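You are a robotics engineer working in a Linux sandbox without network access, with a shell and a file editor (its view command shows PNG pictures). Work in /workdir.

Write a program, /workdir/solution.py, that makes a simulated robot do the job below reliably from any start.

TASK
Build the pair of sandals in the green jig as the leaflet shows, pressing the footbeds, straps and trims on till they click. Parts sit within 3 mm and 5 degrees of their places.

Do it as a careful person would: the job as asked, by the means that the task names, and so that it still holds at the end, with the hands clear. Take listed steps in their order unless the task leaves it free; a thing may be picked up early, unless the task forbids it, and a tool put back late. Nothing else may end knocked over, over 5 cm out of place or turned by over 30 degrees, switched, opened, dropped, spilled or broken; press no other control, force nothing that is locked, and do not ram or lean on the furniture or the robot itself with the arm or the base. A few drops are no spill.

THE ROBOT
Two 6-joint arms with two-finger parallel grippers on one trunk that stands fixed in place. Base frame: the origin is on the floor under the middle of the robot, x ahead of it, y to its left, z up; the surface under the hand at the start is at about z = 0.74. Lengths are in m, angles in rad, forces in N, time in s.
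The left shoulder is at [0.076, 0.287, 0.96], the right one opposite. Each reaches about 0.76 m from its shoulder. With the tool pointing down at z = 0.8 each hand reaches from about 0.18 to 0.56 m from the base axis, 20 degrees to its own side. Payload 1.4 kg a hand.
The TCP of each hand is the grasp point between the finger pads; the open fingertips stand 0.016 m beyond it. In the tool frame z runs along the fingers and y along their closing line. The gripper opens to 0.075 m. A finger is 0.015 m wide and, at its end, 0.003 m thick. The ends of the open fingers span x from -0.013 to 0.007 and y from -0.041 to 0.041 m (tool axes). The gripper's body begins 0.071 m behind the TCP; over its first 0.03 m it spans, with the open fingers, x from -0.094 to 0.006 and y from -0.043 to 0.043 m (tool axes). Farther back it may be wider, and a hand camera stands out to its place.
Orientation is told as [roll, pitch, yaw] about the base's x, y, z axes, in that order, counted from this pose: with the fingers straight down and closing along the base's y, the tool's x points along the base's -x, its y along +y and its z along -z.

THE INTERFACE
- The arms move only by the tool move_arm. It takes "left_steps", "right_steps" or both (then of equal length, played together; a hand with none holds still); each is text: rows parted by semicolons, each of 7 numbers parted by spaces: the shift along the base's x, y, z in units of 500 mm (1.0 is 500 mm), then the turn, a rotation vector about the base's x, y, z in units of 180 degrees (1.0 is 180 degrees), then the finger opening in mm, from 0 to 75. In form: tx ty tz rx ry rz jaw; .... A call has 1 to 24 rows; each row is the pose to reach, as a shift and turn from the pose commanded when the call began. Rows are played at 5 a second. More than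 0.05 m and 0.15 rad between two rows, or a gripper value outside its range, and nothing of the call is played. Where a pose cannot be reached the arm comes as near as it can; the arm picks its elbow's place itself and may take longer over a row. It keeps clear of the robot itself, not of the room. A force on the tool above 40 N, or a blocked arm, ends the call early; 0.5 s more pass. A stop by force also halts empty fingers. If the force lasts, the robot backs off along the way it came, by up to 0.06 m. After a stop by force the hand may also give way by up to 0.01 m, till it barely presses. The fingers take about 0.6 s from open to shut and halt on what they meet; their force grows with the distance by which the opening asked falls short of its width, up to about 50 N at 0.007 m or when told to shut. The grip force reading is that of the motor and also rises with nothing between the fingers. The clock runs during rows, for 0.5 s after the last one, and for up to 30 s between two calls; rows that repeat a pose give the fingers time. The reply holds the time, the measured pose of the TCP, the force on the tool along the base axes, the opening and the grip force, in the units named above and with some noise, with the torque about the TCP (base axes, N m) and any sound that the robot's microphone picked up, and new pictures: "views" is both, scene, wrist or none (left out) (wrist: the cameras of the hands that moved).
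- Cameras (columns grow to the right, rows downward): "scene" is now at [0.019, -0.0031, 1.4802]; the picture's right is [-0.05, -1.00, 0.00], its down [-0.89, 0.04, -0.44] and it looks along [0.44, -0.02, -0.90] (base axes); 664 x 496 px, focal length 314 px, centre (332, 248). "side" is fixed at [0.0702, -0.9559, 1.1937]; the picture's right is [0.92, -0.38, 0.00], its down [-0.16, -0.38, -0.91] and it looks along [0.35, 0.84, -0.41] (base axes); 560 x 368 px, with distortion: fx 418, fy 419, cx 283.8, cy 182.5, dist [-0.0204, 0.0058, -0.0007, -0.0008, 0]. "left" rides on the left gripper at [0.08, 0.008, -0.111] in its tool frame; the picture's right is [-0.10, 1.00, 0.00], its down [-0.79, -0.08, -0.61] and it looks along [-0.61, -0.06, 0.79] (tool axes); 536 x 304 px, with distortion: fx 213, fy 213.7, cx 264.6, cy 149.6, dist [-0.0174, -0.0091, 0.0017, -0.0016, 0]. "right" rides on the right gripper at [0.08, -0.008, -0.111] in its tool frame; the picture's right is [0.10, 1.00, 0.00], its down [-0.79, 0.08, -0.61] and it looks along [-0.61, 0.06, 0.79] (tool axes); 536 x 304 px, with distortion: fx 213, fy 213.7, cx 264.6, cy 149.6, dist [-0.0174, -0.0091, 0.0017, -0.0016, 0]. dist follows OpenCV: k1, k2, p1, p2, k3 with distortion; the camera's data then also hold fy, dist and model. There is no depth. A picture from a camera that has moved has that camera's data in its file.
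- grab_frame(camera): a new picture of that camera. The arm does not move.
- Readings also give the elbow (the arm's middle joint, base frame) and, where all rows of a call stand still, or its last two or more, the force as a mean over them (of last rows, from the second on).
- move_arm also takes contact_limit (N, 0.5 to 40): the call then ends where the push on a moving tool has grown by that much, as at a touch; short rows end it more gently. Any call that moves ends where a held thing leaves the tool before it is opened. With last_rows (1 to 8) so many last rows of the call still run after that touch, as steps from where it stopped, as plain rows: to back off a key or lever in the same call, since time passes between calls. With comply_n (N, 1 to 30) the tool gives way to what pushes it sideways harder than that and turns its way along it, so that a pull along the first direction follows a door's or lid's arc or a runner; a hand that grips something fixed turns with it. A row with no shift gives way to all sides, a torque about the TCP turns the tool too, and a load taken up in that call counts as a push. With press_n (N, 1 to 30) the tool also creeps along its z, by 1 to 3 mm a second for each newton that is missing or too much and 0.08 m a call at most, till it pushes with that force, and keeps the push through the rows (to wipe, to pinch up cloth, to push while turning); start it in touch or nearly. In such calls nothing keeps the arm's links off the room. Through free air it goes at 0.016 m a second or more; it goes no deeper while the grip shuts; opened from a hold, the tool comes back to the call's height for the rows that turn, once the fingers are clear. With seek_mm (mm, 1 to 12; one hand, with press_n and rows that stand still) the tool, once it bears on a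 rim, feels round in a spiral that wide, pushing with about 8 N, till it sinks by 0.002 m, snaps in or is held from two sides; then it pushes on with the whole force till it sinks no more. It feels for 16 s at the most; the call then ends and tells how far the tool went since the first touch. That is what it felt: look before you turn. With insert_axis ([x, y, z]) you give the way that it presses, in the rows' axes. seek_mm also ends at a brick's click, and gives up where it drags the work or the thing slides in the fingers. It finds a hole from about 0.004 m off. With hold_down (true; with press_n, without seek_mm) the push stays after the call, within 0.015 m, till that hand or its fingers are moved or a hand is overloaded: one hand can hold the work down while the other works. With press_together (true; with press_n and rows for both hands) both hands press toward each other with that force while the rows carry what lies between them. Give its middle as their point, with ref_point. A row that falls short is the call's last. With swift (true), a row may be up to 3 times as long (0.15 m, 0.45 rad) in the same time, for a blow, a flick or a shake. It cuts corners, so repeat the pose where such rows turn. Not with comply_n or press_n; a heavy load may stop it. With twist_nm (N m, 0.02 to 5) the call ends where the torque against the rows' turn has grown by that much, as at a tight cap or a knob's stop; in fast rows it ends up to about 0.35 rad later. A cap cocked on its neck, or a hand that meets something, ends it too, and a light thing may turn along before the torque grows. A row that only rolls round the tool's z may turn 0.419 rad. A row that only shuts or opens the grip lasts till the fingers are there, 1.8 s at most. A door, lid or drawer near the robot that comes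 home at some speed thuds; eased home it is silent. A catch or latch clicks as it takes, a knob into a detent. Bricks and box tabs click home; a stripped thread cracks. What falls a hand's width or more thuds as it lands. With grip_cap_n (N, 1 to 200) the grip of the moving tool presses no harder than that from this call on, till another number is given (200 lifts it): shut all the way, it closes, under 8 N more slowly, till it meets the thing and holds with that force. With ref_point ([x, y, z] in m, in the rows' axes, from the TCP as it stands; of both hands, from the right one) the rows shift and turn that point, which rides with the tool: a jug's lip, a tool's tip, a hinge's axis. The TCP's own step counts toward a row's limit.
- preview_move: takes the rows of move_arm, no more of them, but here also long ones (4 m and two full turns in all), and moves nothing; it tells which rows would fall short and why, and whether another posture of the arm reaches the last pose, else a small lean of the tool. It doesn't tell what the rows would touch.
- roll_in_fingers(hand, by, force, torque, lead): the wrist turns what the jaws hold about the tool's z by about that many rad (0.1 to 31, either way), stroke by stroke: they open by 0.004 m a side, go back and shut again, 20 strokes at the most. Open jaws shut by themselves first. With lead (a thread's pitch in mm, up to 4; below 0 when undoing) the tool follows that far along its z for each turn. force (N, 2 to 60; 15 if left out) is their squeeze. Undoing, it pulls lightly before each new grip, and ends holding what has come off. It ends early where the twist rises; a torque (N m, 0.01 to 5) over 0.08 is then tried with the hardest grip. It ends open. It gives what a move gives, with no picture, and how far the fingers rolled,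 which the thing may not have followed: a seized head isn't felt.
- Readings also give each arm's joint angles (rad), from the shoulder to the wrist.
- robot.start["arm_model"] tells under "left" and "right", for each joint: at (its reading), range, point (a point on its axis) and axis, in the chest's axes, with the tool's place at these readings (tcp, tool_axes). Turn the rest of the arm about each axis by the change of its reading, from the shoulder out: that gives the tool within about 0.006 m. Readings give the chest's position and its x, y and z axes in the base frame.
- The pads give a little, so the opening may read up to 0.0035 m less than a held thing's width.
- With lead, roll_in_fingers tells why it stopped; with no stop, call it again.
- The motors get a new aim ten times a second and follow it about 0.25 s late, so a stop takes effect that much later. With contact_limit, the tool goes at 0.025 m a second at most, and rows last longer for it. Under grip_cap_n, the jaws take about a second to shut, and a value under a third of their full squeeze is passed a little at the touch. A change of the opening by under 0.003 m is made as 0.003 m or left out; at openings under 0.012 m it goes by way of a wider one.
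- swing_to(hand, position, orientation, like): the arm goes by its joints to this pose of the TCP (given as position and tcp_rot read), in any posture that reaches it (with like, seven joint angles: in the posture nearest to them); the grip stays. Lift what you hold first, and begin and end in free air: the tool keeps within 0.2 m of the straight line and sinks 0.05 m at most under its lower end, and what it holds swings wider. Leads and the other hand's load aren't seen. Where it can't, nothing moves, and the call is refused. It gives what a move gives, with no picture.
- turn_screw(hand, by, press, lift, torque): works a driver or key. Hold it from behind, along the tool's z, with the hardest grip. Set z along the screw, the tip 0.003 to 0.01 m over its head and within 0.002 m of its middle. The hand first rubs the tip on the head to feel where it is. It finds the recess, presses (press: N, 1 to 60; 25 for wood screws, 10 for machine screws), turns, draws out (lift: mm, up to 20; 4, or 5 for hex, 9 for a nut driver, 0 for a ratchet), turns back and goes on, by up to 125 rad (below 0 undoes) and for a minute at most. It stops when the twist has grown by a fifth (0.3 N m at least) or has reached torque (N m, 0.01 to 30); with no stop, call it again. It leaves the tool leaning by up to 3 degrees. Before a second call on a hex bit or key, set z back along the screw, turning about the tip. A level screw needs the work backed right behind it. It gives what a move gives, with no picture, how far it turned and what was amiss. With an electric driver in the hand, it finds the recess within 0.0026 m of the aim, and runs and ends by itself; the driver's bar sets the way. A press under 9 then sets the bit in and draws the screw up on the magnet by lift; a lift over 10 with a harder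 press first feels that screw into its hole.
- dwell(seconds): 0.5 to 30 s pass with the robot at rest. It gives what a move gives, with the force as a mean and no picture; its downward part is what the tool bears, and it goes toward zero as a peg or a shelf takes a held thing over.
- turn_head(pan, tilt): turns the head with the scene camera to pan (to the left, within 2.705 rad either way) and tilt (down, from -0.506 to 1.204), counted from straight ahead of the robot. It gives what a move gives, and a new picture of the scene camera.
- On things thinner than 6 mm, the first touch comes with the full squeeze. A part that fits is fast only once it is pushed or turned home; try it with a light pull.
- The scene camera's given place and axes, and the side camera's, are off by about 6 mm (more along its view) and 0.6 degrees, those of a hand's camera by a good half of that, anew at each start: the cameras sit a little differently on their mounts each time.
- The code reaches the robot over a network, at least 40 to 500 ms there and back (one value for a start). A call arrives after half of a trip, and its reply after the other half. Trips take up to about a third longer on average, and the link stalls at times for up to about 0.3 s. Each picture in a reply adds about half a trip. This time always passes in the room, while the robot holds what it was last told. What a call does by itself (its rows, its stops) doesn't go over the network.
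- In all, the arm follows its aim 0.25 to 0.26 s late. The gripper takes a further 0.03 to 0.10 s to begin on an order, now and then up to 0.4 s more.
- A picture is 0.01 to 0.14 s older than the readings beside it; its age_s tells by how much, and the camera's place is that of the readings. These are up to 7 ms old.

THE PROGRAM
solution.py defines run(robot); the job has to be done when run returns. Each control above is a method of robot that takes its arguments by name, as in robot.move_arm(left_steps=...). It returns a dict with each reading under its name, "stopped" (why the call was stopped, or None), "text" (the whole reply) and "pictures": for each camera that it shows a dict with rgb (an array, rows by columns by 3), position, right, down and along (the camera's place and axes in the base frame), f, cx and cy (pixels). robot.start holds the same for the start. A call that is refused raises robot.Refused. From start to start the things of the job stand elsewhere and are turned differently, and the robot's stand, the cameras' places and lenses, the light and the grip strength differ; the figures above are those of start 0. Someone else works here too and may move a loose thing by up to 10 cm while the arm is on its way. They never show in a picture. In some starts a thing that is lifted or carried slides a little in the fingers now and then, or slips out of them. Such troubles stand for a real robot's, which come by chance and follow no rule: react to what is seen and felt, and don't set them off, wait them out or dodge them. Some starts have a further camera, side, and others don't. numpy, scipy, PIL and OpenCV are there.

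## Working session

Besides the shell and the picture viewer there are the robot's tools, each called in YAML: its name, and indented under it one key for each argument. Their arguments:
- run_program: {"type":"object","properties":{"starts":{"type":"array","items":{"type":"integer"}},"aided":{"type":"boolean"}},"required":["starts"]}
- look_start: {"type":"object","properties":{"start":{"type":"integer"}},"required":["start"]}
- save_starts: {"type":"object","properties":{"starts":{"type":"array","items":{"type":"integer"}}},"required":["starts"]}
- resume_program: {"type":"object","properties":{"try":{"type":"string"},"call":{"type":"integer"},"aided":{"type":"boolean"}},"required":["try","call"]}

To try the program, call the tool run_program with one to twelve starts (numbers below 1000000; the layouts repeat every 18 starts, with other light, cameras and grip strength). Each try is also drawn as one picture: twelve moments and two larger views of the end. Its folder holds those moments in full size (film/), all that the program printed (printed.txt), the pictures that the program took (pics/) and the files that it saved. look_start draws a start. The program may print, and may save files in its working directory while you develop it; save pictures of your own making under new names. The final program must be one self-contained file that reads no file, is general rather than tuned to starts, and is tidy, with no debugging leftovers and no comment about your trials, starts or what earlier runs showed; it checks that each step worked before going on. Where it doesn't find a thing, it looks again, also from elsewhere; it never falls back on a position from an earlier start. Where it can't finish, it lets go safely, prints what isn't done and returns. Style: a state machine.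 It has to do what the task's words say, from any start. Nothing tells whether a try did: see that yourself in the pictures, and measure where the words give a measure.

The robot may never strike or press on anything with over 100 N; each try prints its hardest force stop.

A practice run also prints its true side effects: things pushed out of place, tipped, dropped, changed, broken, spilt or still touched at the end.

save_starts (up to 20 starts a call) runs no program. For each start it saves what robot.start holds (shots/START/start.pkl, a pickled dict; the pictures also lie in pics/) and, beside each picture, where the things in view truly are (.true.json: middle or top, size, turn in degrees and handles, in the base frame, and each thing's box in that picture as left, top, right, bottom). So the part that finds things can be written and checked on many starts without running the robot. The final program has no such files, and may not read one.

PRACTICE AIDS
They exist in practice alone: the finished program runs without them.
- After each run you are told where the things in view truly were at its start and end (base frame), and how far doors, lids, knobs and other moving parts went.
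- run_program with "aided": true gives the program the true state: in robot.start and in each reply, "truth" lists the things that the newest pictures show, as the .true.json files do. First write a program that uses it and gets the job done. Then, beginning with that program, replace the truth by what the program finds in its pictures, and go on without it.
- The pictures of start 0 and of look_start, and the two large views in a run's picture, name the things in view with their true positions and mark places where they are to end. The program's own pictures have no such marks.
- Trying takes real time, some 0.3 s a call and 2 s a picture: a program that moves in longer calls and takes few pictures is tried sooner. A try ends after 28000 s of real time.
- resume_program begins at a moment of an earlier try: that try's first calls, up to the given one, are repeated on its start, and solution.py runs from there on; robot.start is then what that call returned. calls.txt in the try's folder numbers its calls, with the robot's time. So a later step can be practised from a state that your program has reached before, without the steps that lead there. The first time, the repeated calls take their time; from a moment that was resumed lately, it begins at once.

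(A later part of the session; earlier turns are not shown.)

```bash
cd /workdir
cp -r src v/src_030; cat /tmp/qa.txt; awk 'NR%6==1' /tmp/mon.txt | head -40; grep -v "    fit" runs/030_start7/trace.txt | cut -c1-130 | awk '/choose|!!|measure|bear_down|feel_bench|verify/' | head -170
```

```text
0 [449. -30.] 17s an:L8 r8 L14 p36/45 f8(14) | bu:L10 r10 R10 f10(8)
1 [500.  20.] 12s to:L0 p38/45 r8 L27 f27(15)
2 [450.  20.] 12s 
3 [450.  20.] 12s 
4 [549.  70.] 18s ou:R0 r0 R37 f37(10) | co:L44 r44 L29 f29(11) | co:R19 r19 L44 f44(9) | an:L42 r42 R14 p45/36 f8(16) | fl:R44 f44(6)
5 [450.  70.] 48s co:L29 r29 L10 f10(7) | fo:L29 r29 L10 f10(7) | to:L0 r0 R0 p44/27 f18(14)
6 [450. -30.] 23s 
7 [500. -80.] 15s to:R0 r0 L0 p38/36 f18(15)
8 [450.  20.] 10s 
9 [400. -80.] 17s in:L8 r8 L0 p38/45 f8(14) | an:L18 r17 L14 p36/45 f8(14) | bu:R10 r9 R9 f10(11)
10 [400.  70.] 34s in:L18 r18 L45 r44 L8 f8(15) | fl:FAIL[245.  -5.](inf) | bu:R21 r21 L10 f10(10) | bu:L19 r19 L9 f10(9)
11 [549. -30.] 39s co:L29 r29 L37 f37(10) | fo:FAIL[627. 485.]drag[-92. -38.] t37 L20 f19(inf) | to:L0 r0 R14 p68/65 f45(18) | in:R0 p44/36 r8 R27 f27(15) | fl:L44 f44(6)
12 [349. -30.] 24s STAGE inf buckle [ 193. -149.]->[ 504. -434.] r21 | co:R0 r0 R0 f0(6) | co:L0 r0 L9 f10(6) | fo:R0 r0 R10 f10(6) | fl:FAIL[179. 279.](inf) | bu:FAIL[180.  12.](inf)
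13 [500.  20.] 11s 
14 [400. -80.] 20s STAGE inf buckle [ 241. -122.]->[ 296. -416.] r10 | co:L29 r29 L29 f28(8) | in:L8 r8 L0 p38/45 f8(14)
15 [449.  20.] 13s 
16 [400. -30.] 14s fo:L0 r0 L9 f10(6) | bu:L10 r9 L9 f10(8)
17 [400.  70.] 13s STAGE inf buckle [209. 142.]->[389. 458.] l22
18:36 345 0.07 21 16 
18:42 829 2.06 21 15 168 15 155 15 15 169 166 
18:48 943 0.32 21 15 195 15 198 15 15 198 190 
18:54 1040 0.25 21 15 217 15 205 15 15 224 209 
19:00 974 0.43 21 15 222 15 15 252 294 
19:06 783 0.25 21 15 247 15 265 
19:12 902 0.30 21 15 274 15 352 
19:18 594 0.10 21 15 300 
19:24 610 0.12 21 15 323 
19:30 266 0.00 21 
19:36 269 0.03 21 
  36  133s choose outsole side 1 arm 1 at [566.2  95.5 757.5] tilt 37 rss 171 cpu 1
  50  152s     measure [-0.7 -2.4 21.5 -4.  -2.5 -5.4] aim [0. 0.]
  52  153s     measure [ 0.7  2.8 11.7  0.3 -1.1  2.8] aim [0. 0.]
  57  160s     bear_down 4 snaps 0 [ 0.2  1.   1.3  0.1  4.  -0.1] f [ 2.4 -1.5  2. ]
  58  160s     measure [-1.5  1.3  0.4 -2.4  2.   2.3] aim [0. 0.]
  62  166s verify [ 0.   0.   0.2 -0.8  1.1 -0. ] cpu 0
  62  166s choose outsole side -1 arm -1 at [ 581.7 -282.8  757.5] tilt 29 rss 171 cpu 1
  77  192s     measure [-2.2 -1.6 16.7 -4.6  6.2 -4.3] aim [0. 0.]
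  79  194s     measure [ 0.6 -1.1 11.5 -6.5 -3.9  0.8] aim [0. 0.]
  84  200s     bear_down 4 snaps 0 [  3.1   2.2   5.6  10.6 -14.5   3.8] f [-3.4 -1.3  1.4]
  85  200s     measure [ 2.3  2.3  5.3 17.7 -6.4  2.1] aim [0. 0.]
  89  204s     measure [ 1.7 -0.7 12.7 -2.3 -5.3 -1.8] aim [0. 0.]
  92  206s     measure [-0.4 -0.8  0.3  0.2  3.1 -0.4] aim [0. 0.]
  96  211s verify [-0.   0.  -0.2  3.9 -0.8 -0. ] cpu 0
  96  211s choose cork side -1 arm 1 at [546.5 214.1 750. ] tilt 37 rss 178 cpu 0
 109  235s     measure [-2.3  1.2 38.7  3.1 -0.3 -4.7] aim [0. 0.]
 111  236s     measure [-0.6 -0.8 35.2 -8.  -2.1  1.9] aim [0. 0.]
 114  239s     measure [-0.4  0.6 21.2 -1.9 -0.1  0.9] aim [0. 0.]
 117  242s     measure [ 1.4 -0.6 34.3  1.5  2.9  1.4] aim [ 1.2 -0.2]
 122  248s     bear_down 4 snaps 0 [-0.7  0.9 18.3  0.4 -0.3  1. ] f [ 3.7 -4.9  1.2]
 123  248s     measure [-0.6  1.1 17.2 -2.5  2.   5.4] aim [ 1.2 -0.2]
 127  254s verify [-0.4  0.5 -0.1 -3.   0.4  0.6] cpu 0
 127  254s choose cork side 1 arm -1 at [ 527.2 -410.4  750. ] tilt 20 rss 185 cpu 0
 141  280s     measure [-0.4  1.2 41.4  8.1 -0.3  2. ] aim [0. 0.]
 143  281s     measure [-0.7 -0.3 32.8  2.1 -0.6  0.9] aim [0. 0.]
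 147  286s     bear_down 4 snaps 0 [-2.3 -1.6 19.6 -2.6  6.7 -0.5] f [-0.3 -1.2  0.7]
 148  286s     measure [-2.4 -1.8 18.7 -2.6 11.  -0.2] aim [0. 0.]
 151  289s     measure [ 1.3  0.1 34.4  0.2 -4.9 -1.4] aim [0. 0.]
 156  294s     bear_down 4 snaps 0 [-1.8 -1.1 20.9 -2.4  7.6  2.5] f [2.5 1.5 0. ]
 157  294s     measure [-2.6 -1.3 21.  -4.1  4.3  0.2] aim [0. 0.]
 160  297s     measure [-0.3  0.9 34.2 -1.4  4.6  2.7] aim [0. 0.]
 163  301s     bear_down 4 snaps 0 [-1.4 -0.4 23.5  1.5  1.9  0.5] f [-0.1 -0.6  2.8]
 164  301s     measure [-1.5 -0.4 25.   3.1  0.3 -0.4] aim [0. 0.]
 167  304s     measure [ 0.3 -0.7 33.1  0.7 -2.   0.1] aim [0.5 0. ]
 170  308s     bear_down 4 snaps 0 [-1.5 -0.8 22.8  0.7  6.1  2.6] f [-1.3 -0.6  1. ]
 171  308s     measure [-1.3 -0.5 23.5 -0.8  1.  -1.6] aim [0.5 0. ]
 174  311s     measure [-0.   0.7 33.1 -1.2  1.3 -0.8] aim [0.8 0. ]
 178  316s     bear_down 4 snaps 0 [-1.2 -0.5 21.5  2.3  7.9  1.2] f [-5.6 -3.1  0.8]
 179  316s     measure [-1.1 -1.  22.7  3.4  0.6 -3.4] aim [0.8 0. ]
 183  319s     measure [ 0.  -0.9 31.2 -6.3  7.5  0.3] aim [0.8 0.2]
 186  323s     bear_down 4 snaps 0 [-0.8 -0.  21.7  0.5  1.5  3. ] f [1.4 0.3 3.8]
 187  323s     measure [-0.   0.1 23.2 -3.   5.3 -0.3] aim [0.8 0.2]
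 192  328s     measure [ 1.3  1.3 33.7  6.   7.   1.2] aim [1.5 0. ]
 193  329s !! align the cork does not go into its place in this grasp
 200  341s choose cork side 1 arm -1 at [ 482.5 -336.9  750. ] tilt 10 rss 370 cpu 0
 212  358s     measure [ 1.8 -1.1 40.  -9.3  9.5 -7.2] aim [0. 0.]
 216  360s     measure [-0.6  1.7 33.2  2.1 -2.4  0.8] aim [0. 0.]
 221  366s     bear_down 4 snaps 0 [-0.6 -0.7 20.5 -2.8 -0.2 -1.7] f [ 2.9  2.6 -0.2]
 222  366s     measure [-0.6 -0.6 20.8 -5.7 -8.3 -1.8] aim [0. 0.]
 225  368s     measure [ 0.3  2.1 35.2  0.6 -0.9  0.8] aim [1.  0.2]
 229  373s     bear_down 4 snaps 0 [-1.5 -0.7 18.7 -3.1 11.1  0.4] f [-4.7 -3.3  0.5]
 230  373s     measure [-0.6 -0.5 17.4 -5.   4.8 -2.4] aim [1.  0.2]
 234  379s verify [-0.1  0.   0.6  6.3 -0.1 -2.4] cpu 0
 234  379s choose footbed side -1 arm -1 at [ 518.4 -517.3  745.4] tilt 10 rss 370 cpu 0
 247  398s     measure [-0.4  1.9 21.9  7.1 -2.2  5.5] aim [0. 0.]
 249  399s     measure [-0.4 -0.9 12.8 -1.2  3.6  1.5] aim [0. 0.]
 254  404s     bear_down 4 snaps 0 [-0.5  0.4  1.9  5.1 -2.  -1.1] f [0.5 0.4 0.5]
 255  404s     measure [-0.3  0.9  1.8  4.5 -1.1  0.6] aim [0. 0.]
 256  405s     bear_down 6 snaps 0 [-0.2  0.2  0.4  3.9 -3.1 -0.2] f [-3.2 -1.3  5.5]
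 257  407s     bear_down 11 snaps 0 [-0.4  0.3  0.8  2.6 -0.4 -0.6] f [-1.7 -0.5  3.3]
 258  408s     bear_down 16 snaps 0 [-0.3  0.5  0.7  1.  -0.1 -1.9] f [-2.4 -0.9  3.9]
 259  411s     bear_down 22 snaps 0 [ 0.1  0.9  0.9  1.5 -4.3 -0.2] f [4.3 1.6 4.9]
 260  413s     bear_down 28 snaps 1 [-0.3  1.2 -0.6 -0.2 -4.7  0.5] f [-1.4  0.1  3.7]
 261  414s     bear_down 1 snaps 1 [ 0.2  0.9 -0.3  2.8 -5.1 -0.6] f [ 0.3 -0.2 -0.1]
 264  418s verify [-0.4  0.7  0.2  1.6  2.4 -1.8] cpu 0
 264  418s choose footbed side 1 arm 1 at [600.6 368.3 745.4] tilt 20 rss 370 cpu 0
 279  444s     measure [-2.6 -2.3 20.4 -6.8  4.3 -6.1] aim [0. 0.]
 281  445s     measure [ 0.2  1.8 13.7  3.2  0.3  2.7] aim [0. 0.]
 285  450s     bear_down 4 snaps 0 [ 1.9  0.1  7.  -1.2 -5.3  2.8] f [ 3.  -3.7  2.6]
 286  450s     measure [ 1.6  0.   6.7 -3.7  1.3  2.3] aim [0. 0.]
 289  453s     measure [ 0.7 -0.2 13.5 -3.4 -3.9  1. ] aim [-0.5  0. ]
 292  455s     measure [-0.2 -0.3  2.6 -2.1  0.4 -0.7] aim [-0.5  0. ]
 293  457s     bear_down 6 snaps 0 [-0.1 -0.4  1.8 -1.  -0.4 -1.5] f [ 1.4 -0.7  4.6]
 294  458s     bear_down 11 snaps 0 [ 0.6 -0.2  1.4  3.6  0.7 -0.1] f [-2.2  2.2  5.6]
 295  460s     bear_down 16 snaps 0 [ 0.3 -0.3  1.2  2.5  0.1 -0.4] f [-4.2  3.5  4.8]
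 296  463s     bear_down 22 snaps 1 [ 0.3  0.9 -0.1  6.6 -3.3  2.9] f [-4.3  5.2  3.3]
 297  464s     bear_down 1 snaps 1 [ 1.2  0.4  1.   3.7 -4.9  2.9] f [ 5.1 -3.2  0.4]
 300  468s verify [-0.3 -0.5  1.1  3.8  2.   3.5] cpu 0
 300  468s choose toe side 1 arm 1 at [430.7 421.9 752.1] tilt 0 rss 370 cpu 1
 330  521s     measure [ 1.  -1.4 18.9  6.8 -6.1  6.3] aim [0. 0.]
 333  523s     measure [-0.2 -0.1 14.7 -0.2 -0.7 -2.9] aim [0. 0.]
 336  525s     measure [-0.8 -0.4  3.5 -2.5  2.6 -0.8] aim [0. 0.]
 337  527s     bear_down 6 snaps 0 [ 0.3  0.   0.6  4.2  2.9 -1.8] f [-4.2 -3.   5.3]
 338  529s     bear_down 11 snaps 0 [ 0.4  0.2  0.7  3.2  4.4 -1.6] f [-3.4 -2.5  3.8]
 339  531s     bear_down 16 snaps 1 [ 0.6  0.3 -0.6 -0.3  9.2 -2.1] f [-3.1 -3.3  4. ]
 340  533s     bear_down 1 snaps 1 [ 0.9  0.6  0.3  2.   4.2 -0.4] f [2.  1.  2.2]
 343  536s verify [-0.3 -0.2  0.9  1.1 -3.6  5.5] cpu 0
 343  536s choose toe side -1 arm -1 at [ 347.7 -529.9  752.1] tilt 0 rss 370 cpu 1
 359  567s choose toe side -1 arm 1 at [305.5 -79.6 752. ] tilt 0 rss 370 cpu 1
 387  623s     measure [ 2.  -1.5 24.5 -0.3  2.5 -2.4] aim [0. 0.]
 390  625s     measure [-0.1 -0.8 14.5 -0.8 -0.   5. ] aim [0. 0.]
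 393  628s     measure [ 0.8  0.5  0.5  0.9 -4.3  2.4] aim [0. 0.]
 394  630s     bear_down 6 snaps 0 [ 0.7  0.6 -0.6  1.4 -7.6 -1.3] f [-2.5 -2.4  5.4]
 395  631s     bear_down 11 snaps 0 [ 0.9  0.4 -0.8  0.6 -2.1 -1.2] f [0.6 0.  5.1]
 396  633s     bear_down 16 snaps 1 [ 0.6  0.5 -2.1  2.2 -3.4 -0.7] f [-6.2 -2.4  5.2]
 397  634s     bear_down 1 snaps 1 [ 1.1  0.5 -1.3  1.2 -6.8 -1.4] f [1.6 0.  1.1]
 400  638s verify [ 0.2  0.2 -0.5  1.2 -4.8 -6.6] cpu 0
 402  642s choose instep side -1 arm -1 at [ 339.9 -628.5  753. ] tilt 45 rss 370 cpu 1
 404  650s !! approach the instep is not where it was seen
 406  656s choose instep side -1 arm -1 at [ 338.6 -628.4  753.1] tilt 45 rss 370 cpu 1
 408  663s !! approach the instep is not where it was seen
 410  668s choose instep side -1 arm -1 at [ 337.9 -628.2  753.1] tilt 0 rss 370 cpu 1
 439  722s choose instep side -1 arm -1 at [303.6  92.3 769.1] tilt 18 rss 370 cpu 0
 454  750s     measure [-1.7 -0.6 25.  -3.3  7.5  1.3] aim [0. 0.]
 456  751s     measure [ 1.6  0.2 12.4  0.7 -8.  -2.8] aim [0. 0.]
 459  755s     bear_down 4 snaps 0 [-1.3  0.3  7.4  2.3  3.9 -2.6] f [4.  2.1 4.6]
 460  755s     measure [ 1.3  0.1  7.5 -3.6 -1.9 -3.2] aim [0. 0.]
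 463  758s     measure [ -0.   -0.4  16.9  -3.7 -10.4  -2.3] aim [-0.5  0. ]
 466  762s     bear_down 4 snaps 0 [  1.7   0.4   7.5   4.  -12.3   0.4] f [4.3 0.8 3.5]
 467  762s     measure [-2.4  0.2  7.5 -2.6 11.7  0.3] aim [-0.5  0. ]
 470  765s     measure [-0.2 -0.6 13.9  2.4 -5.5  0.7] aim [-0.5  0. ]
 473  769s     bear_down 4 snaps 0 [-0.5 -0.1  0.9  1.1 -4.9  0.8] f [3.4 0.7 1.9]
 474  769s     measure [-0.5 -0.   1.  -0.   6.6 -1. ] aim [-0.5  0. ]
 475  770s     bear_down 6 snaps 0 [-0.1  0.2  0.1 -0.  -6.8 -0.5] f [1.5 0.7 4.8]
 476  772s     bear_down 11 snaps 0 [-0.2  0.5  0.2  2.5 -6.7 -1.7] f [-1.2 -0.7  5.2]
 477  773s     bear_down 16 snaps 0 [-0.3  0.3  0.1  2.2 -4.4 -2.8] f [0.1 0.  4.3]
 478  776s     bear_down 22 snaps 1 [ 0.1  0.1 -1.5  2.  -1.2 -1. ] f [-4.5 -1.1  4.7]
 479  777s     bear_down 1 snaps 1 [ 0.4  0.1 -1.   1.7 -4.3 -0.6] f [-1.4 -0.7  0.3]
 482  780s verify [ 0.8  0.1 -0.5  0.   9.5 -1. ] cpu 0
 482  780s choose instep side 1 arm 1 at [290.3 250.6 753.1] tilt 0 rss 370 cpu 1
 511  832s     measure [ 1.8 -1.2 23.1 -5.1 -3.3 -4.6] aim [0. 0.]
 513  833s     measure [ 1.6 -0.8 15.3 -1.1  0.3 -1.8] aim [0. 0.]
 516  836s     measure [ 0.5 -0.1  2.9  3.7 -0.3  7.5] aim [0. 0.]
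 517  838s     bear_down 6 snaps 0 [-0.5  0.4  1.1  2.5  2.4  3.1] f [2.7 2.1 5.4]
 518  839s     bear_down 11 snaps 0 [-0.4  0.5  0.7  0.7  3.   1.1] f [1.8 0.8 7. ]
 519  842s     bear_down 16 snaps 0 [ 0.   0.3  0.9  0.9  1.1 -2. ] f [2.9 2.7 7. ]
 520  845s     bear_down 22 snaps 1 [-0.4  0.4  0.1  0.9  2.6  1.3] f [1.7 1.1 6.9]
 521  846s     bear_down 1 snaps 1 [-0.5  0.8  0.5  1.1  1.2  1.9] f [3.8 4.2 2.7]
 524  850s verify [-0.7 -0.1  0.2  1.4  4.4 -7.4] cpu 0
 524  850s choose ankle side -1 arm -1 at [ 443.3 -603.8  750.8] tilt 9 rss 370 cpu 2
 539  875s choose ankle side -1 arm -1 at [ 418.4 -516.1  751. ] tilt 45 rss 370 cpu 1
 555  904s choose ankle side -1 arm -1 at [ 517.  -390.   777.9] tilt 9 rss 370 cpu 0
 568  924s     measure [-1.5  2.4 23.2 -4.4 -1.9 -7.8] aim [0. 0.]
 570  925s     measure [-0.9 -0.2 14.6  7.  -1.3 -5.5] aim [0. 0.]
 574  929s     measure [ 0.5 -0.3  2.5 -7.2 -0.1  1.8] aim [0. 0.]
 575  930s     bear_down 6 snaps 0 [0.3 0.2 0.3 1.4 2.8 2.3] f [2.5 1.9 7.3]
 576  931s     bear_down 11 snaps 0 [-0.   0.8 -0.3  8.4 -1.1  1.5] f [-2.2 -1.2  5. ]
 577  933s     bear_down 16 snaps 0 [-0.2  1.1 -0.2  9.4 -1.   2.7] f [2.6 1.  6. ]
 578  935s     bear_down 22 snaps 1 [-0.4  2.  -1.8 19.4 -2.5  3.2] f [-1.  -2.   4.2]
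 579  936s     bear_down 1 snaps 1 [-0.2  2.  -1.4 18.9 -2.1  3. ] f [-2.2 -0.7 -1.2]
 582  939s verify [ 0.8  0.4 -0.   0.5  1.5 -7.2] cpu 0
 582  939s choose ankle side 1 arm 1 at [390.6 333.8 751.1] tilt 15 rss 370 cpu 1
 608  986s     measure [-2.4  0.1 22.2  4.8  4.  -6. ] aim [0. 0.]
 610  987s     measure [-1.1  0.9 15.3  8.9  2.7 -2.9] aim [0. 0.]
 614  991s     measure [ 0.1  0.1  1.5 -0.6 -1.   7.5] aim [0. 0.]
 615  992s     bear_down 6 snaps 0 [-0.3  0.8  0.9 -2.4  3.4  5. ] f [-1.9 -1.4  5.4]
 616  994s     bear_down 11 snaps 0 [0.  0.9 0.9 0.7 1.4 2.9] f [1.1 0.8 6.8]
 617  996s     bear_down 16 snaps 1 [-0.4  0.7  0.2  0.7  1.5  4.2] f [4.1 2.5 7.1]
 618  997s     bear_down 1 snaps 1 [-0.6  0.7 -0.1  3.4  1.   3.8] f [-2.6 -0.7  0.3]
 621 1000s verify [ 0.3 -0.2  0.3  4.2 -8.2  4.3] cpu 0
 621 1000s choose flower side -1 arm -1 at [ 386.1 -329.   745. ] tilt 20 rss 370 cpu 0
 628 1009s     bear_down 3 snaps 1 [-0.9  0.4 -2.7  1.1  2.   4.1] f [ 1.8 -0.1  2.1]
 628 1009s     feel_bench 1.3
 639 1021s     measure [-2.1  2.2 18.8 -2.3 -4.5  7.2] aim [0. 0.]
 641 1022s     measure [-1.5 -0.1 12.9 -4.   1.5  3.7] aim [0. 0.]
 644 1026s     bear_down 4 snaps 0 [ 0.7  0.8  0.5  3.3 -2.3 -3.6] f [-5.4 -1.7  3.7]
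 645 1026s     measure [ 0.2  0.3  1.   3.9 -0.8 -3.7] aim [0. 0.]
 646 1027s     bear_down 6 snaps 1 [ 0.3  0.2  0.1  3.1  0.7 -1.8] f [2.8 0.7 6.3]
 647 1028s     bear_down 1 snaps 1 [ 0.9  0.   0.6 -1.   3.  -4.5] f [6.1 3.  2.7]
 650 1032s verify [-0.3  0.1  0.3  5.5  0.2 -4.8] cpu 0
 650 1032s choose flower side 1 arm 1 at [388.5  67.2 745. ] tilt 37 rss 370 cpu 0
 654 1044s !! approach the flower is not where it was seen
 654 1044s choose flower side 1 arm 1 at [419.7  82.1 745. ] tilt 37 rss 370 cpu 0
 656 1047s !! approach the flower is not where it was seen
 656 1047s choose flower side 1 arm 1 at [463.3 103.3 745. ] tilt 37 rss 370 cpu 0
 663 1055s     bear_down 3 snaps 1 [-0.7 -1.  -1.3 -0.5  1.9 -2.8] f [0.  0.1 2.7]
 663 1055s     feel_bench -0.1
 675 1068s     measure [-2.7  0.3 19.4 -2.  -2.8 -8.2] aim [0. 0.]
 677 1069s     measure [-0.6  1.1  9.9 -1.9  2.9 -2.5] aim [0. 0.]
 681 1074s     bear_down 4 snaps 0 [-0.4  0.5  1.2  1.3  6.4 -0.2] f [-3.5  1.6  3.8]
```

View /workdir/runs/030_start7/film.png

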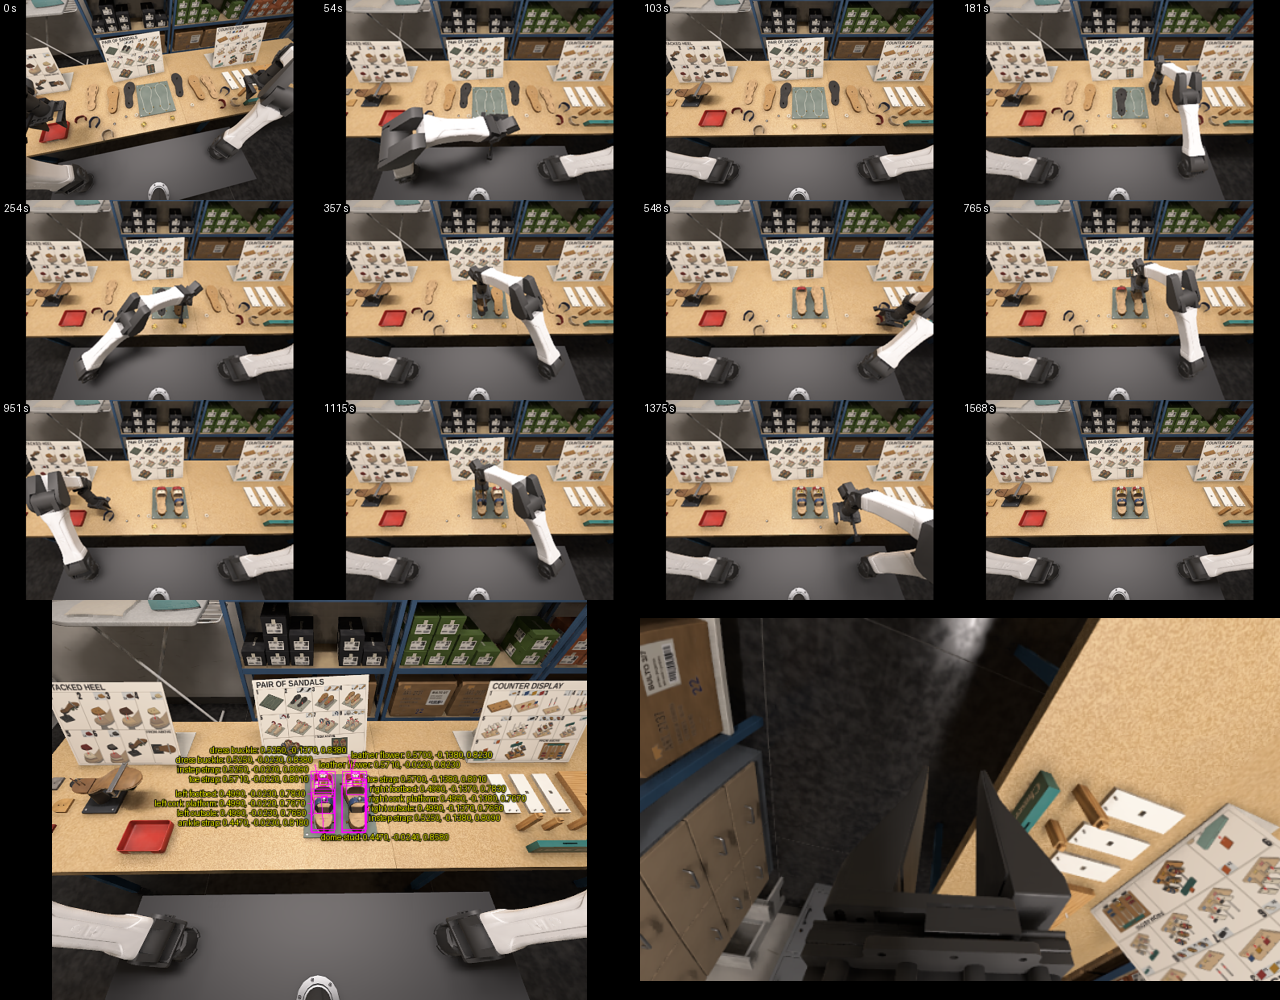

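```bash
cd /workdir && awk '$1>=684' runs/030_start7/trace.txt | cut -c1-110 | awk '/choose|!!|measure|feel_bench|verify|inspect|nudge|find_lying|fit find /' | head -150
```

```text
 687 1080s verify [-0.4  0.2  0.5  2.9  0.5 -6.8] cpu 0
 687 1080s choose buckle side 1 arm -1 at [313.2  25.3 744.2] tilt 29 rss 370 cpu 0
 694 1096s     fit find_lying 0.84 304 [ 1.1  0.2  0.   0.   0.1 36.5]
 697 1099s     feel_bench -0.5
 698 1099s     fit find_lying 0.77 313 [-1.4  1.1 -0.  -0.   0.2  8.8]
 700 1101s     nudge [-0.5 -0.9 -0.7 -0.8  1.7 -0.6]
 703 1105s     fit find_lying 0.79 308 [-0.1  0.2 -0.  -0.   0.2  0.3]
 705 1107s     fit find 0.73 310 [-0.2  0.  -0.3  0.5 -2.3 -0.1]
 705 1107s inspect fit w=32.5 cpu 0
 708 1110s     fit find 0.70 310 [-0.1  0.2 -0.1 -0.3 -1.1  0.1]
 708 1110s     measure [-1.4 -1.6 16.5 -4.   7.5 -9.2] aim [0. 0.]
 710 1112s     fit find 0.69 311 [-0.1  0.1 -0.2 -0.1 -2.3 -0. ]
 710 1112s     measure [-0.7  0.2 10.8 -6.3  3.2 -1.7] aim [0. 0.]
 714 1116s     fit find 0.73 308 [-0.1  0.2 -0.1  0.1 -0.9 -0.2]
 714 1116s     measure [ 0.1  1.5  4.7  1.1 -2.6  2.8] aim [0. 0.]
 718 1120s     fit find 0.71 311 [-0.2  0.1 -0.3 -0.  -3.2  0.1]
 718 1120s     measure [-1.7  0.8 11.3 -0.7  3.7  5.3] aim [-0.5 -0.2]
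 722 1124s     fit find 0.74 314 [-0.   0.2 -0.  -0.1 -0.4  0.2]
 722 1124s     measure [-0.   0.1  1.3  5.  -3.4  0. ] aim [-0.5 -0.2]
 731 1142s verify [ 0.1 -0.2 -0.1 -1.9 11.1  0.9] cpu 0
 731 1142s choose buckle side -1 arm -1 at [ 318.3 -165.6  744.2] tilt 20 rss 370 cpu 0
 736 1148s     fit find_lying 0.76 340 [-1.8 -0.1  0.   0.  -0.1 34.9]
 739 1152s     feel_bench 1.3
 740 1152s     fit find_lying 0.70 325 [ 2.  -0.1  0.  -0.   0.  24.1]
 742 1154s     nudge [-0.1 -0.6 -0.8  0.9  0.3 -1.8]
 745 1157s     fit find_lying 0.72 355 [-0.2  1.4  0.  -0.1 -0.   0.9]
 747 1159s     fit find 0.73 350 [ 0.1  0.1  0.1 -0.2 -1.3  0.3]
 747 1159s inspect fit w=32.5 cpu 0
 750 1164s     fit find 0.70 348 [ 0.1  0.1  0.1 -0.2  0.5  0.2]
 750 1164s     measure [-0.8  0.7 19.3  0.6 -3.2 -3.8] aim [0. 0.]
 752 1166s     fit find 0.76 349 [ 0.1 -0.1  0.1 -0.7  0.1  0.2]
 752 1166s     measure [-0.2 -0.2  9.3 -0.2  0.4 -3.9] aim [0. 0.]
 755 1168s     fit find 0.75 350 [-0.   0.1 -0.  -0.1  0.3  0. ]
 755 1168s     measure [ 0.2  0.5  0.7  0.2  2.6 -3.5] aim [0. 0.]
 763 1180s verify [  0.1  -0.4  -0.2 -11.3   7.1   5.9] cpu 0
 763 1180s choose dome side -1 arm -1 at [391.2 134.3 746.1] tilt 20 rss 370 cpu 0
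 765 1183s !! approach the dome is not where it was seen
 767 1188s choose dome side -1 arm -1 at [389.6 135.3 746.1] tilt 20 rss 370 cpu 0
 771 1192s     fit find_lying 0.69 121 [ 2.4  2.4  0.  -0.   0.  -0.4]
 774 1196s     feel_bench -1.3
 775 1196s     fit find_lying 0.71 129 [-0.2 -0.6 -0.   0.   0.  -4.4]
 778 1199s     nudge [ 0.   0.2 -2.1  5.4 -4.5  2.4]
 781 1203s     fit find_lying 0.66 121 [ 1.2  1.2  0.  -0.   0.   1.5]
 783 1205s     fit find 0.66 114 [-0.1  0.2  0.1  0.   0.2  0. ]
 783 1205s inspect fit w=14.9 cpu 0
 786 1210s     fit find 0.64 121 [-0.   0.2  0.1  0.1  0.1  0. ]
 786 1210s     fit find 0.79 118 [ -0.4  -0.2   0.1 -11.7  23.3  -4.3]
 786 1210s     measure [ 1.8 -0.3 18.5 -2.3 -2.6 -6.9] aim [0. 0.]
 788 1211s     fit find 0.61 114 [-0.1  0.3  0.1  0.1  0.1  0. ]
 788 1211s     fit find 0.79 112 [  0.1  -0.1  -0.2 -16.5  17.    1.4]
 788 1211s     measure [ -0.    1.2  10.5 -81.4 136.3  -1.6] aim [0. 0.]
 789 1213s !! align the dome does not go into its place in this grasp
 790 1213s     fit find 0.81 119 [ 0. -0. -0. -0.  0.  0.]
 790 1213s inspect rest w=14.9 cpu 2
 793 1222s     fit find 0.82 118 [ 0.1 -0.2 -0.  -0.  -0.1  0.1]
 797 1228s choose dome side -1 arm -1 at [ 295.9 -416.4  746.1] tilt 10 rss 378 cpu 0
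 801 1233s     fit find_lying 0.76 122 [-0.6  1.3  0.  -0.  -0.   0.7]
 804 1236s     feel_bench 2.6
 805 1236s     fit find_lying 0.70 129 [-0.9  1.9  0.  -0.  -0.   3.9]
 807 1238s     nudge [-0.9  0.5 -0.2 -0.2 -1.7 -3.9]
 810 1242s     fit find_lying 0.73 121 [ 0.1 -0.6 -0.  -0.  -0.  -0. ]
 812 1244s     fit find 0.74 126 [-0.3 -0.2  0.   0.   0.1 -0. ]
 812 1244s inspect fit w=14.9 cpu 0
 815 1250s     fit find 0.60 124 [ 0.1 -0.8 -0.6  0.  -0.1  0. ]
 815 1250s     fit find 0.74 126 [  0.9  -1.3   1.  -44.  -35.8  -2.4]
 815 1250s     measure [ 1.9  0.7 16.   2.5  6.4  0.5] aim [0. 0.]
 817 1251s     fit find 0.62 119 [ 0.1 -0.8 -0.7 -0.  -0.   0. ]
 817 1251s     fit find 0.73 124 [  1.   -1.4   1.1 -51.  -41.3   0.1]
 817 1251s     measure [-0.1  1.  10.3 -0.  -2.2  3.6] aim [0. 0.]
 820 1254s     fit find 0.58 121 [ 0.   0.1  0.1 -0.1 -0.1  0. ]
 820 1254s     fit find 0.79 124 [  0.8  -2.    1.1 -50.6 -22.5   0. ]
 820 1254s     measure [   0.5   -1.4    2.2 -169.8  -94.7    7.6] aim [0. 0.]
 823 1257s     fit find 0.80 126 [ 0.  -0.1 -0.1  0.2  0.   0. ]
 823 1257s     measure [-1.5  0.3 11.9 -7.2  4.2 -0.1] aim [-0.5  0.8]
 824 1259s !! align the dome does not go into its place in this grasp
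 825 1259s     fit find 0.89 126 [ 0.  -0.1 -0.1  0.2  0.1 -0. ]
 825 1259s inspect rest w=14.9 cpu 2
 828 1268s     fit find 0.89 126 [ 0.  -0.1 -0.1  0.1  0.1 -0. ]
 832 1274s choose dome side -1 arm -1 at [ 303.3 -266.6  746.1] tilt 10 rss 382 cpu 0
 836 1280s     fit find_lying 0.73 124 [ 1.7 -0.5  0.   0.   0.  -3.5]
 839 1283s     feel_bench 2.0
 840 1283s     fit find_lying 0.54 133 [-2.6  0.9 -0.  -0.  -0.   4.5]
 842 1285s     nudge [-0.  -0.6 -0.5  2.2 -2.3  0.5]
 845 1288s     fit find_lying 0.61 121 [ 2.7 -0.5  0.   0.   0.  -0. ]
 847 1290s     fit find 0.66 109 [ 0.8 -1.   0.9 -0.   0.2 -0. ]
 847 1290s inspect fit w=14.9 cpu 0
 850 1294s     fit find 0.64 121 [ 0.2 -0.1  0.2 -0.1  0.  -0. ]
 850 1294s     fit find 0.89 121 [-1.5  0.3  0.7 18.1 49.8 -4.5]
 850 1294s     measure [ -2.    1.1  21.   64.  209.9  -0.5] aim [0. 0.]
 853 1296s     fit find 0.82 114 [-0.1 -0.2 -0.1 -0.2 -0.1  0. ]
 853 1296s     measure [-1.6  1.2 11.5  3.7  7.6  0.5] aim [0. 0.]
 854 1298s !! align the dome does not go into its place in this grasp
 855 1298s     fit find 0.85 118 [-0.  -0.1  0.  -0.1 -0.3  0. ]
 859 1308s !! inspect there is no way to go on with the dome
 859 1308s inspect  cpu 3
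 861 1312s choose dome side -1 arm -1 at [ 315.4 -128.8  746.1] tilt 10 rss 389 cpu 0
 865 1319s     fit find_lying 0.66 122 [-0.4  0.2  0.  -0.   0.   4.9]
 868 1322s     feel_bench 1.2
 869 1322s     fit find_lying 0.62 131 [ 3.7 -3.8 -0.  -0.   0.   0.1]
 872 1325s     nudge [-0.6 -0.8 -1.4 -4.6  7.1 -0.1]
 875 1329s     fit find_lying 0.63 93 [ 0.   1.1  0.  -0.  -0.   0.4]
 877 1331s     fit find 0.53 106 [ 0.1 -1.9 -1.3  0.1  0.1  0. ]
 877 1331s     fit find 0.83 103 [  0.5  -1.4   0.4 -49.9 -38.6   5.8]
 881 1341s !! inspect there is no way to go on with the dome
 881 1341s inspect  cpu 2
 883 1345s choose dome side -1 arm -1 at [ 314.  -123.3  746.1] tilt 10 rss 391 cpu 0
 887 1351s     fit find_lying 0.67 122 [ 0.7  1.6  0.  -0.  -0.   3.3]
 890 1354s     feel_bench 1.0
 891 1354s     fit find_lying 0.66 129 [-0.1  2.   0.  -0.  -0.  -2. ]
 893 1356s     nudge [-1.6 -0.3 -0.7 -3.6  1.7  1.7]
 896 1360s     fit find_lying 0.61 119 [-1.6 -0.1 -0.   0.  -0.   0.5]
 898 1362s     fit find 0.48 115 [-0.  -0.2 -0.2 -0.   0.1 -0. ]
 898 1362s     fit find 0.65 127 [ 0.5  1.  -0.6 16.7 -6.9 -1.1]
 902 1373s !! inspect there is no way to go on with the dome
 902 1373s inspect  cpu 2
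 904 1375s choose dome side -1 arm -1 at [ 305.2 -142.6  746.1] tilt 10 rss 392 cpu 0
 908 1380s     fit find_lying 0.72 118 [ 0.2 -1.4  0.   0.   0.  -0.8]
 911 1383s     feel_bench 1.3
 912 1383s     fit find_lying 0.60 127 [ 0.5 -1.6  0.   0.  -0.  -2.6]
 914 1385s     nudge [-0.1  0.8  0.5 -0.7 -3.9  1.6]
 917 1388s     fit find_lying 0.69 118 [ 0.4 -0.7  0.   0.  -0.   0.3]
 919 1390s     fit find 0.60 121 [-0.3 -0.  -0.1  0.   0.  -0. ]
 919 1390s     fit find 0.78 115 [-0.6  1.9  1.1 52.9  5.1 -5.9]
 919 1390s inspect rest w=14.9 cpu 2
 921 1396s     fit find 0.86 122 [ 0.2  0.1  0.  -0.3  0.  -0. ]
 925 1402s choose dome side -1 arm -1 at [335.7  19.1 746.1] tilt 10 rss 400 cpu 0
 930 1408s     fit find_lying 0.62 119 [ 1.1  1.   0.  -0.   0.   0. ]
 933 1412s     feel_bench 0.3
 934 1412s     fit find_lying 0.66 129 [ 0.9  0.9  0.  -0.  -0.  -1.1]
 937 1415s     nudge [ 0.9  0.4 -0.5 -1.   1.   0.9]
 940 1418s     fit find_lying 0.55 111 [-0.8  0.3  0.   0.   0.  -0.2]
 942 1420s     fit find 0.59 115 [-0.3  0.1 -0.1 -0.  -0.  -0. ]
 942 1420s     fit find 0.69 130 [ -0.3  -0.5   0.2 -61.2  26.    3.1]
 942 1420s inspect fit w=14.9 cpu 0
 945 1427s     fit find 0.57 122 [-0.8  0.3 -0.1  0.1 -0.1 -0. ]
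 945 1427s     fit find 0.74 118 [ -0.6  -1.    0.8 -26.5  19.3  -3.5]
 945 1427s     measure [  -2.9   -2.4   23.  -164.7   67.2   12. ] aim [0. 0.]
 947 1429s     fit find 0.90 117 [ 0.2 -0.1  0.  -0.   0.2 -0. ]
 947 1429s     measure [ 1.8  1.1 11.7 -6.9 -1.7  0.6] aim [0. 0.]
 948 1430s !! align the dome does not go into its place in this grasp
 949 1430s     fit find 0.92 115 [ 0.2 -0.1  0.  -0.2  0.2  0. ]
 953 1440s !! inspect there is no way to go on with the dome
 953 1440s inspect  cpu 2
 955 1444s choose dome side -1 arm -1 at [ 508.6 -252.1  746.1] tilt 10 rss 400 cpu 0
 959 1449s     fit find_lying 0.68 118 [2.1 0.3 0.  0.  0.  1.8]
 962 1453s     feel_bench 1.4
 963 1453s     fit find_lying 0.78 129 [ 1.6 -0.3  0.  -0.   0.  -1.4]
 965 1455s     nudge [ 1.4  0.5 -0.5 -0.5 -7.7  4.1]
 968 1459s     fit find_lying 0.73 114 [-0.8  0.3 -0.  -0.  -0.   0.8]
 970 1461s     fit find 0.71 117 [0.1 0.3 0.1 0.1 0.  0. ]
```

```bash
cd /workdir && cat x/rp.py x/pv.py x/f2.py x/g2.py x/dump.py x/lay.py | head -150
```

```text
# replay(folder,upto) -> (module, job, tap): replays a log with the run's own solution.py; hook(job,tap,S) may patch things
import sys,os,pickle,importlib.util,hashlib
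def load(folder):
    folder='/workdir/runs/'+folder
    spec=importlib.util.spec_from_file_location('sol',folder+'/solution.py');S=importlib.util.module_from_spec(spec);sys.modules['sol']=S;spec.loader.exec_module(S)
    return S,folder
def replay(folder,upto=None,hook=None):
    S,folder=load(folder);tap=S.Tap(None,folder,upto);job=S.Assembly(tap)
    if hook: hook(job,tap,S)
    try: job.run()
    except SystemExit as e: print(e)
    return S,job,tap
# pv.py run cols scale call... : pictures from a run's log (the last picture at or before each call)
from lay import *
import sys
log=pickle.load(open('/workdir/runs/%s/log.pkl'%sys.argv[1],'rb'));z=float(sys.argv[3]);ims=[]
for k in map(int,sys.argv[4:]):
    while not log[k]['o'].get('pictures'): k-=1
    for c,p in log[k]['o']['pictures'].items():
        im=cv2.imdecode(p['rgb'],1)
        if c!='scene': im=im[::-1,::-1]
        ims.append(label(cv2.resize(im,None,fx=z,fy=z,interpolation=cv2.INTER_CUBIC),'%d %s'%(k,c)))
sheet(ims,int(sys.argv[2]))
from lay import *
import sys
ims=[]
for run,calls in((r.split(':')[0],r.split(':')[1].split(',')) for r in sys.argv[3:]):
    F=fits(run)
    for c in calls:
        d=[d for d in F if d.call==int(c)][-1];P=d.picture
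        im=draw(P,d.placed,eval(sys.argv[1]),float(sys.argv[2]),d.others);ims.append(label(im,'%s %s %s %.2f'%(run[-2:],c,d.who,d.support)))
sheet(ims,2 if ims[0].shape[1]>480 else 4)
from lay import *
import sys
ims=[]
for run,calls in((r.split(':')[0],r.split(':')[1].split(',')) for r in sys.argv[3:]):
    F=fits(run)
    for c in calls:
        d=[d for d in F if d.call==int(c) and d.who not in('locate','find_sandal')][-1];P=d.picture
        f=fit([P],d.bodies,d.pose,spread(2,2.5),d.others,rounds=4,shaded=True);f=fit([P],d.bodies,f.pose,spread(2,2.5),d.others,rounds=4,shaded=True)
        P.rgb=255*(P.rgb/255)**.7
        im=draw(P,[(d.bodies[0][0],f.pose)],eval(sys.argv[1]),float(sys.argv[2]),d.others,shaded=True);ims.append(label(im,'%s %s %.2f %s'%(c,d.who,f.support,to_vector(invert(d.pose)@f.pose)*1000)))
sheet(ims,2 if ims[0].shape[1]>480 else 4)
# dump.py run upto : replays, stores every traced fit with its picture, bodies and truth in runs/RUN/fits.pkl
import sys,pickle,os,numpy as np,cv2
from rp import *
run,upto=sys.argv[1],int(sys.argv[2]);out=[]
def hook(job,tap,S):
    S.trace(job,tap,open('/dev/null','w'))
    names={id(S.JIG):'jig',**{id(v):('finger',k) for k,v in S.FINGERS.items()},**{id(S.shape_of(k,sd)):(k,sd) for k in S.KINDS for sd in S.SIDES}}
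    def H(call,who,P,bodies,r,others):
        out.append(dict(call=call,who=who,P={k:(v.astype(np.uint8) if k=='rgb' else v) for k,v in P.__dict__.items()},bodies=[(names[id(s)],T) for s,T in bodies],others=[(names[id(s)],T) for s,T in others],
            pose=r.pose,support=r.support,truth=tap.log[call]['o'].get('truth'),jig=job.place.jig if job.place else None,outsoles=dict(job.place.outsoles) if job.place else None,
            kind=job.part.kind if job.part else None,side=job.side,tool=job.arm.tool if job.arm else None,arm=job.arm.side if job.arm else None))
    S.HOOK=H
replay(run,upto,hook)
for d in out: d['P']['rgb']=None;d['P']['blocked']=np.packbits(d['P']['blocked'])
pickle.dump(out,open('/workdir/runs/%s/fits.pkl'%run,'wb'))
import sys;sys.path.insert(0,'/workdir')
from core import *
import core,json,glob,pickle,time
exec(open('/workdir/x/dev.py').read())
def layout(s):
    seen=[]
    for f in sorted(glob.glob(f'/workdir/shots/{s}/pics/*.true.json')):
        for t in json.load(open(f))['things']:
            if not any(t['centre']==u['centre'] for u in seen): seen.append(t)
    out=[]
    for t in seen:
        try: k,sd,T=true_part(t)
        except Exception: continue
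        if k in KINDS: out.append(Part(k,sd if k in SOLE_HEIGHTS else 1,T))
    return out
def start(s): return pickle.load(open(f'/workdir/shots/{s}/start.pkl','rb'))
WANT=[(k,sd) for k in KINDS for sd in (SIDES if k in SOLE_HEIGHTS else (1,))]
def obs(folder):
    out=[]
    for d in pickle.load(open('/workdir/runs/%s/obs.pkl'%folder,'rb')):
        P=Picture.__new__(Picture);P.rgb=d['rgb'].astype(np.float32);P.size=np.array(P.rgb.shape[1::-1])
        for k in('pose','focal','centre','lens','blocked','call','centres','jig','truth'): setattr(P,k,d[k])
        out.append(P)
    return out
def sheet(ims,cols,dst='/workdir/v/a.png'):
    h=max(i.shape[0] for i in ims);w=max(i.shape[1] for i in ims)
    W=np.zeros((h*((len(ims)+cols-1)//cols),w*min(cols,len(ims)),3),np.uint8)
    for k,i in enumerate(ims): W[k//cols*h:k//cols*h+i.shape[0],k%cols*w:k%cols*w+i.shape[1]]=i
    cv2.imwrite(dst,W[...,::-1])
def label(im,t):
    im=np.ascontiguousarray(im);cv2.putText(im,t,(3,13),0,.42,(0,0,0),3);cv2.putText(im,t,(3,13),0,.42,(255,255,0),1);return im
def fits(run):
    log=pickle.load(open('/workdir/runs/%s/log.pkl'%run,'rb'));out=pickle.load(open('/workdir/runs/%s/fits.pkl'%run,'rb'))
    sh=lambda n:JIG if n=='jig' else FINGERS[n[1]] if n[0]=='finger' else shape_of(n[0],n[1] if n[0] in SOLE_HEIGHTS else 1)
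    class D(dict):
        __getattr__=dict.__getitem__
        @property
        def picture(d):
            P=Picture.__new__(Picture);P.__dict__.update(d['P']);P.rgb=cv2.imdecode(list(log[d.call]['o']['pictures'].values())[0]['rgb'],1).astype(np.float32)
            P.blocked=np.unpackbits(P.blocked)[:P.size.prod()].reshape(P.size[::-1]);return P
        @property
        def placed(d): return [(s,d.pose@T) for s,T in d.bodies]
        def true(d,kind,near):
            c=[true_part(t)[2] for t in d.truth or [] if true_part(t)[0]==kind];return min(c,key=lambda T:norm(T[:3,3]-near[:3,3])) if c else None
    out=[D(d) for d in out]
    for d in out:
        for k in('bodies','others'): d[k]=[(sh(n),T) for n,T in d[k]]
    return out
```

```bash
cd /workdir/x && cat dev.py; export OMP_NUM_THREADS=1 OPENBLAS_NUM_THREADS=1; (python3 dump.py 030_start7 5000; python3 dump.py 030_start12 5000) > /tmp/d1.txt 2>&1 & (python3 dump.py 030_start3 5000) > /tmp/d2.txt 2>&1; wait; cat /tmp/d1.txt /tmp/d2.txt; ls -la ../runs/030*/fits.pkl
```

```text
# ---- dev helpers
import pickle,time,os
np.set_printoptions(precision=1,suppress=True,linewidth=200)
KIND={'toe strap':'toe','instep strap':'instep','ankle strap':'ankle','leather flower':'flower','dress buckle':'buckle','dome stud':'dome'}
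def true_part(t):
    n=t['name'];k=KIND.get(n) or n.split()[1];side=-1 if n.startswith('right') else 1
    T=shift(*t['centre'])@turn(z=(t['yaw']+90)*DEG)
    if k in STRAPS and t['tilt']>45: T=T@turn(z=np.pi)@turn(y=np.pi/2)
    return k,side,T@shift(z=-t['size'][2]/2)
class Tap:
    def __init__(s,robot,replay=None):
        s.r=robot;s.Refused=robot.Refused;s.old=pickle.load(open('/workdir/runs/%s/log.pkl'%replay[0],'rb'))[:replay[1]+1] if replay else []
        s.start=s.old[0]['o'] if replay else robot.start;s.log=[dict(n='start',a={},o=dict(s.start))];s.last=s.start
    def __getattr__(s,n):
        def f(**a):
            k=len(s.log)
            if k<len(s.old):
                assert s.old[k]['n']==n,(k,n,s.old[k]['n'])
                if s.old[k]['a']!=a: print('replay differs',k)
                o=s.old[k]['o']
            else: o=getattr(s.r,n)(**a)
            s.last=o;s.log.append(dict(n=n,a=a,o=dict(o)));return o
        return f
    def save(s): pickle.dump(s.log,open('log.pkl','wb'))
def draw(P,bodies,r=75,z=3,others=(),centre=None,count=900,shaded=False):
    c=Contour(P,bodies,others,count,shaded)
    u=centre if centre is not None else (c.pixels.min(0)+c.pixels.max(0))/2 if len(c.pixels) else P.centre
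    rx,ry=(r,r) if np.isscalar(r) else r
    M=np.array([[-z,0,rx*z+u[0]*z],[0,-z,ry*z+u[1]*z]],float)
    im=cv2.warpAffine(np.clip(P.rgb,0,255).astype(np.uint8),M,(int(2*rx*z),int(2*ry*z)),flags=cv2.INTER_CUBIC)
    if len(c.pixels):
      for p in c.pixels@M[:,:2].T+M[:,2]:
        x,y=np.rint(p).astype(int)
        if 0<=x<im.shape[1] and 0<=y<im.shape[0]: im[y,x]=(0,255,255)
    return im
I4=np.eye(4)
Setback: the cork does not go into its place in this grasp
Setback: the instep is not where it was seen
Setback: the instep is not where it was seen
Setback: the flower is not where it was seen
Setback: the flower is not where it was seen
Setback: the dome is not where it was seen
Setback: the dome does not go into its place in this grasp
Setback: the dome does not go into its place in this grasp
Setback: the dome does not go into its place in this grasp
Setback: there is no way to go on with the dome
Setback: there is no way to go on with the dome
Setback: there is no way to go on with the dome
Setback: the dome does not go into its place in this grasp
Setback: there is no way to go on with the dome
Setback: the dome is not where it was seen
Both sandals are built.
Setback: the right arm was stopped: stopped in row 4 (right hand): the held thing left the tool; the commanded pose is now the measured one
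Setback: the instep is not held as it should be
Setback: the left arm was stopped: stopped in row 3 (left hand): the force on the tool passed its limit at 40 N (the readings are from after the stop); the commanded pose is now the measured one
Setback: no flower is found within reach
Setback: no flower is found within reach
Setback: no flower is found within reach
Setback: no flower is found within reach
Setback: no flower is found within reach
Setback: no flower is found within reach
Setback: no flower is found within reach
Setback: no flower is found within reach
Setback: no flower is found within reach
Setback: no flower is found within reach
Setback: no flower is found within reach
Setback: no flower is found within reach
Setback: no flower is found within reach
Not built in: left flower, left buckle, right dome
Setback: the left arm was stopped: stopped in row 2 (left hand): the force on the tool passed its limit at 40 N (the readings are from after the stop); the commanded pose is now the measured one
Setback: the buckle does not go into its place in this grasp
Setback: the dome does not go into its place in this grasp
Setback: there is no way to go on with the dome
Setback: there is no way to go on with the dome
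Setback: there is no way to go on with the dome
Setback: there is no way to go on with the dome
Setback: there is no way to go on with the dome
Setback: the dome does not go into its place in this grasp
Setback: the dome does not go into its place in this grasp
Setback: the dome does not go into its place in this grasp
Setback: there is no way to go on with the dome
Setback: there is no way to go on with the dome
Setback: the dome does not go into its place in this grasp
Setback: there is no way to go on with the dome
Setback: the dome does not go into its place in this grasp
Setback: there is no way to go on with the dome
Setback: the dome does not go into its place in this grasp
Setback: there is no way to go on with the dome
Setback: there is no way to go on with the dome
Setback: the dome does not go into its place in this grasp
Setback: there is no way to go on with the dome
Not built in: left dome
-rw-r--r-- 1 agent agent  8143896 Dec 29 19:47 ../runs/030_start12/fits.pkl
-rw-r--r-- 1 agent agent 15169264 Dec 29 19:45 ../runs/030_start3/fits.pkl
-rw-r--r-- 1 agent agent 11094122 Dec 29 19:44 ../runs/030_start7/fits.pkl
```

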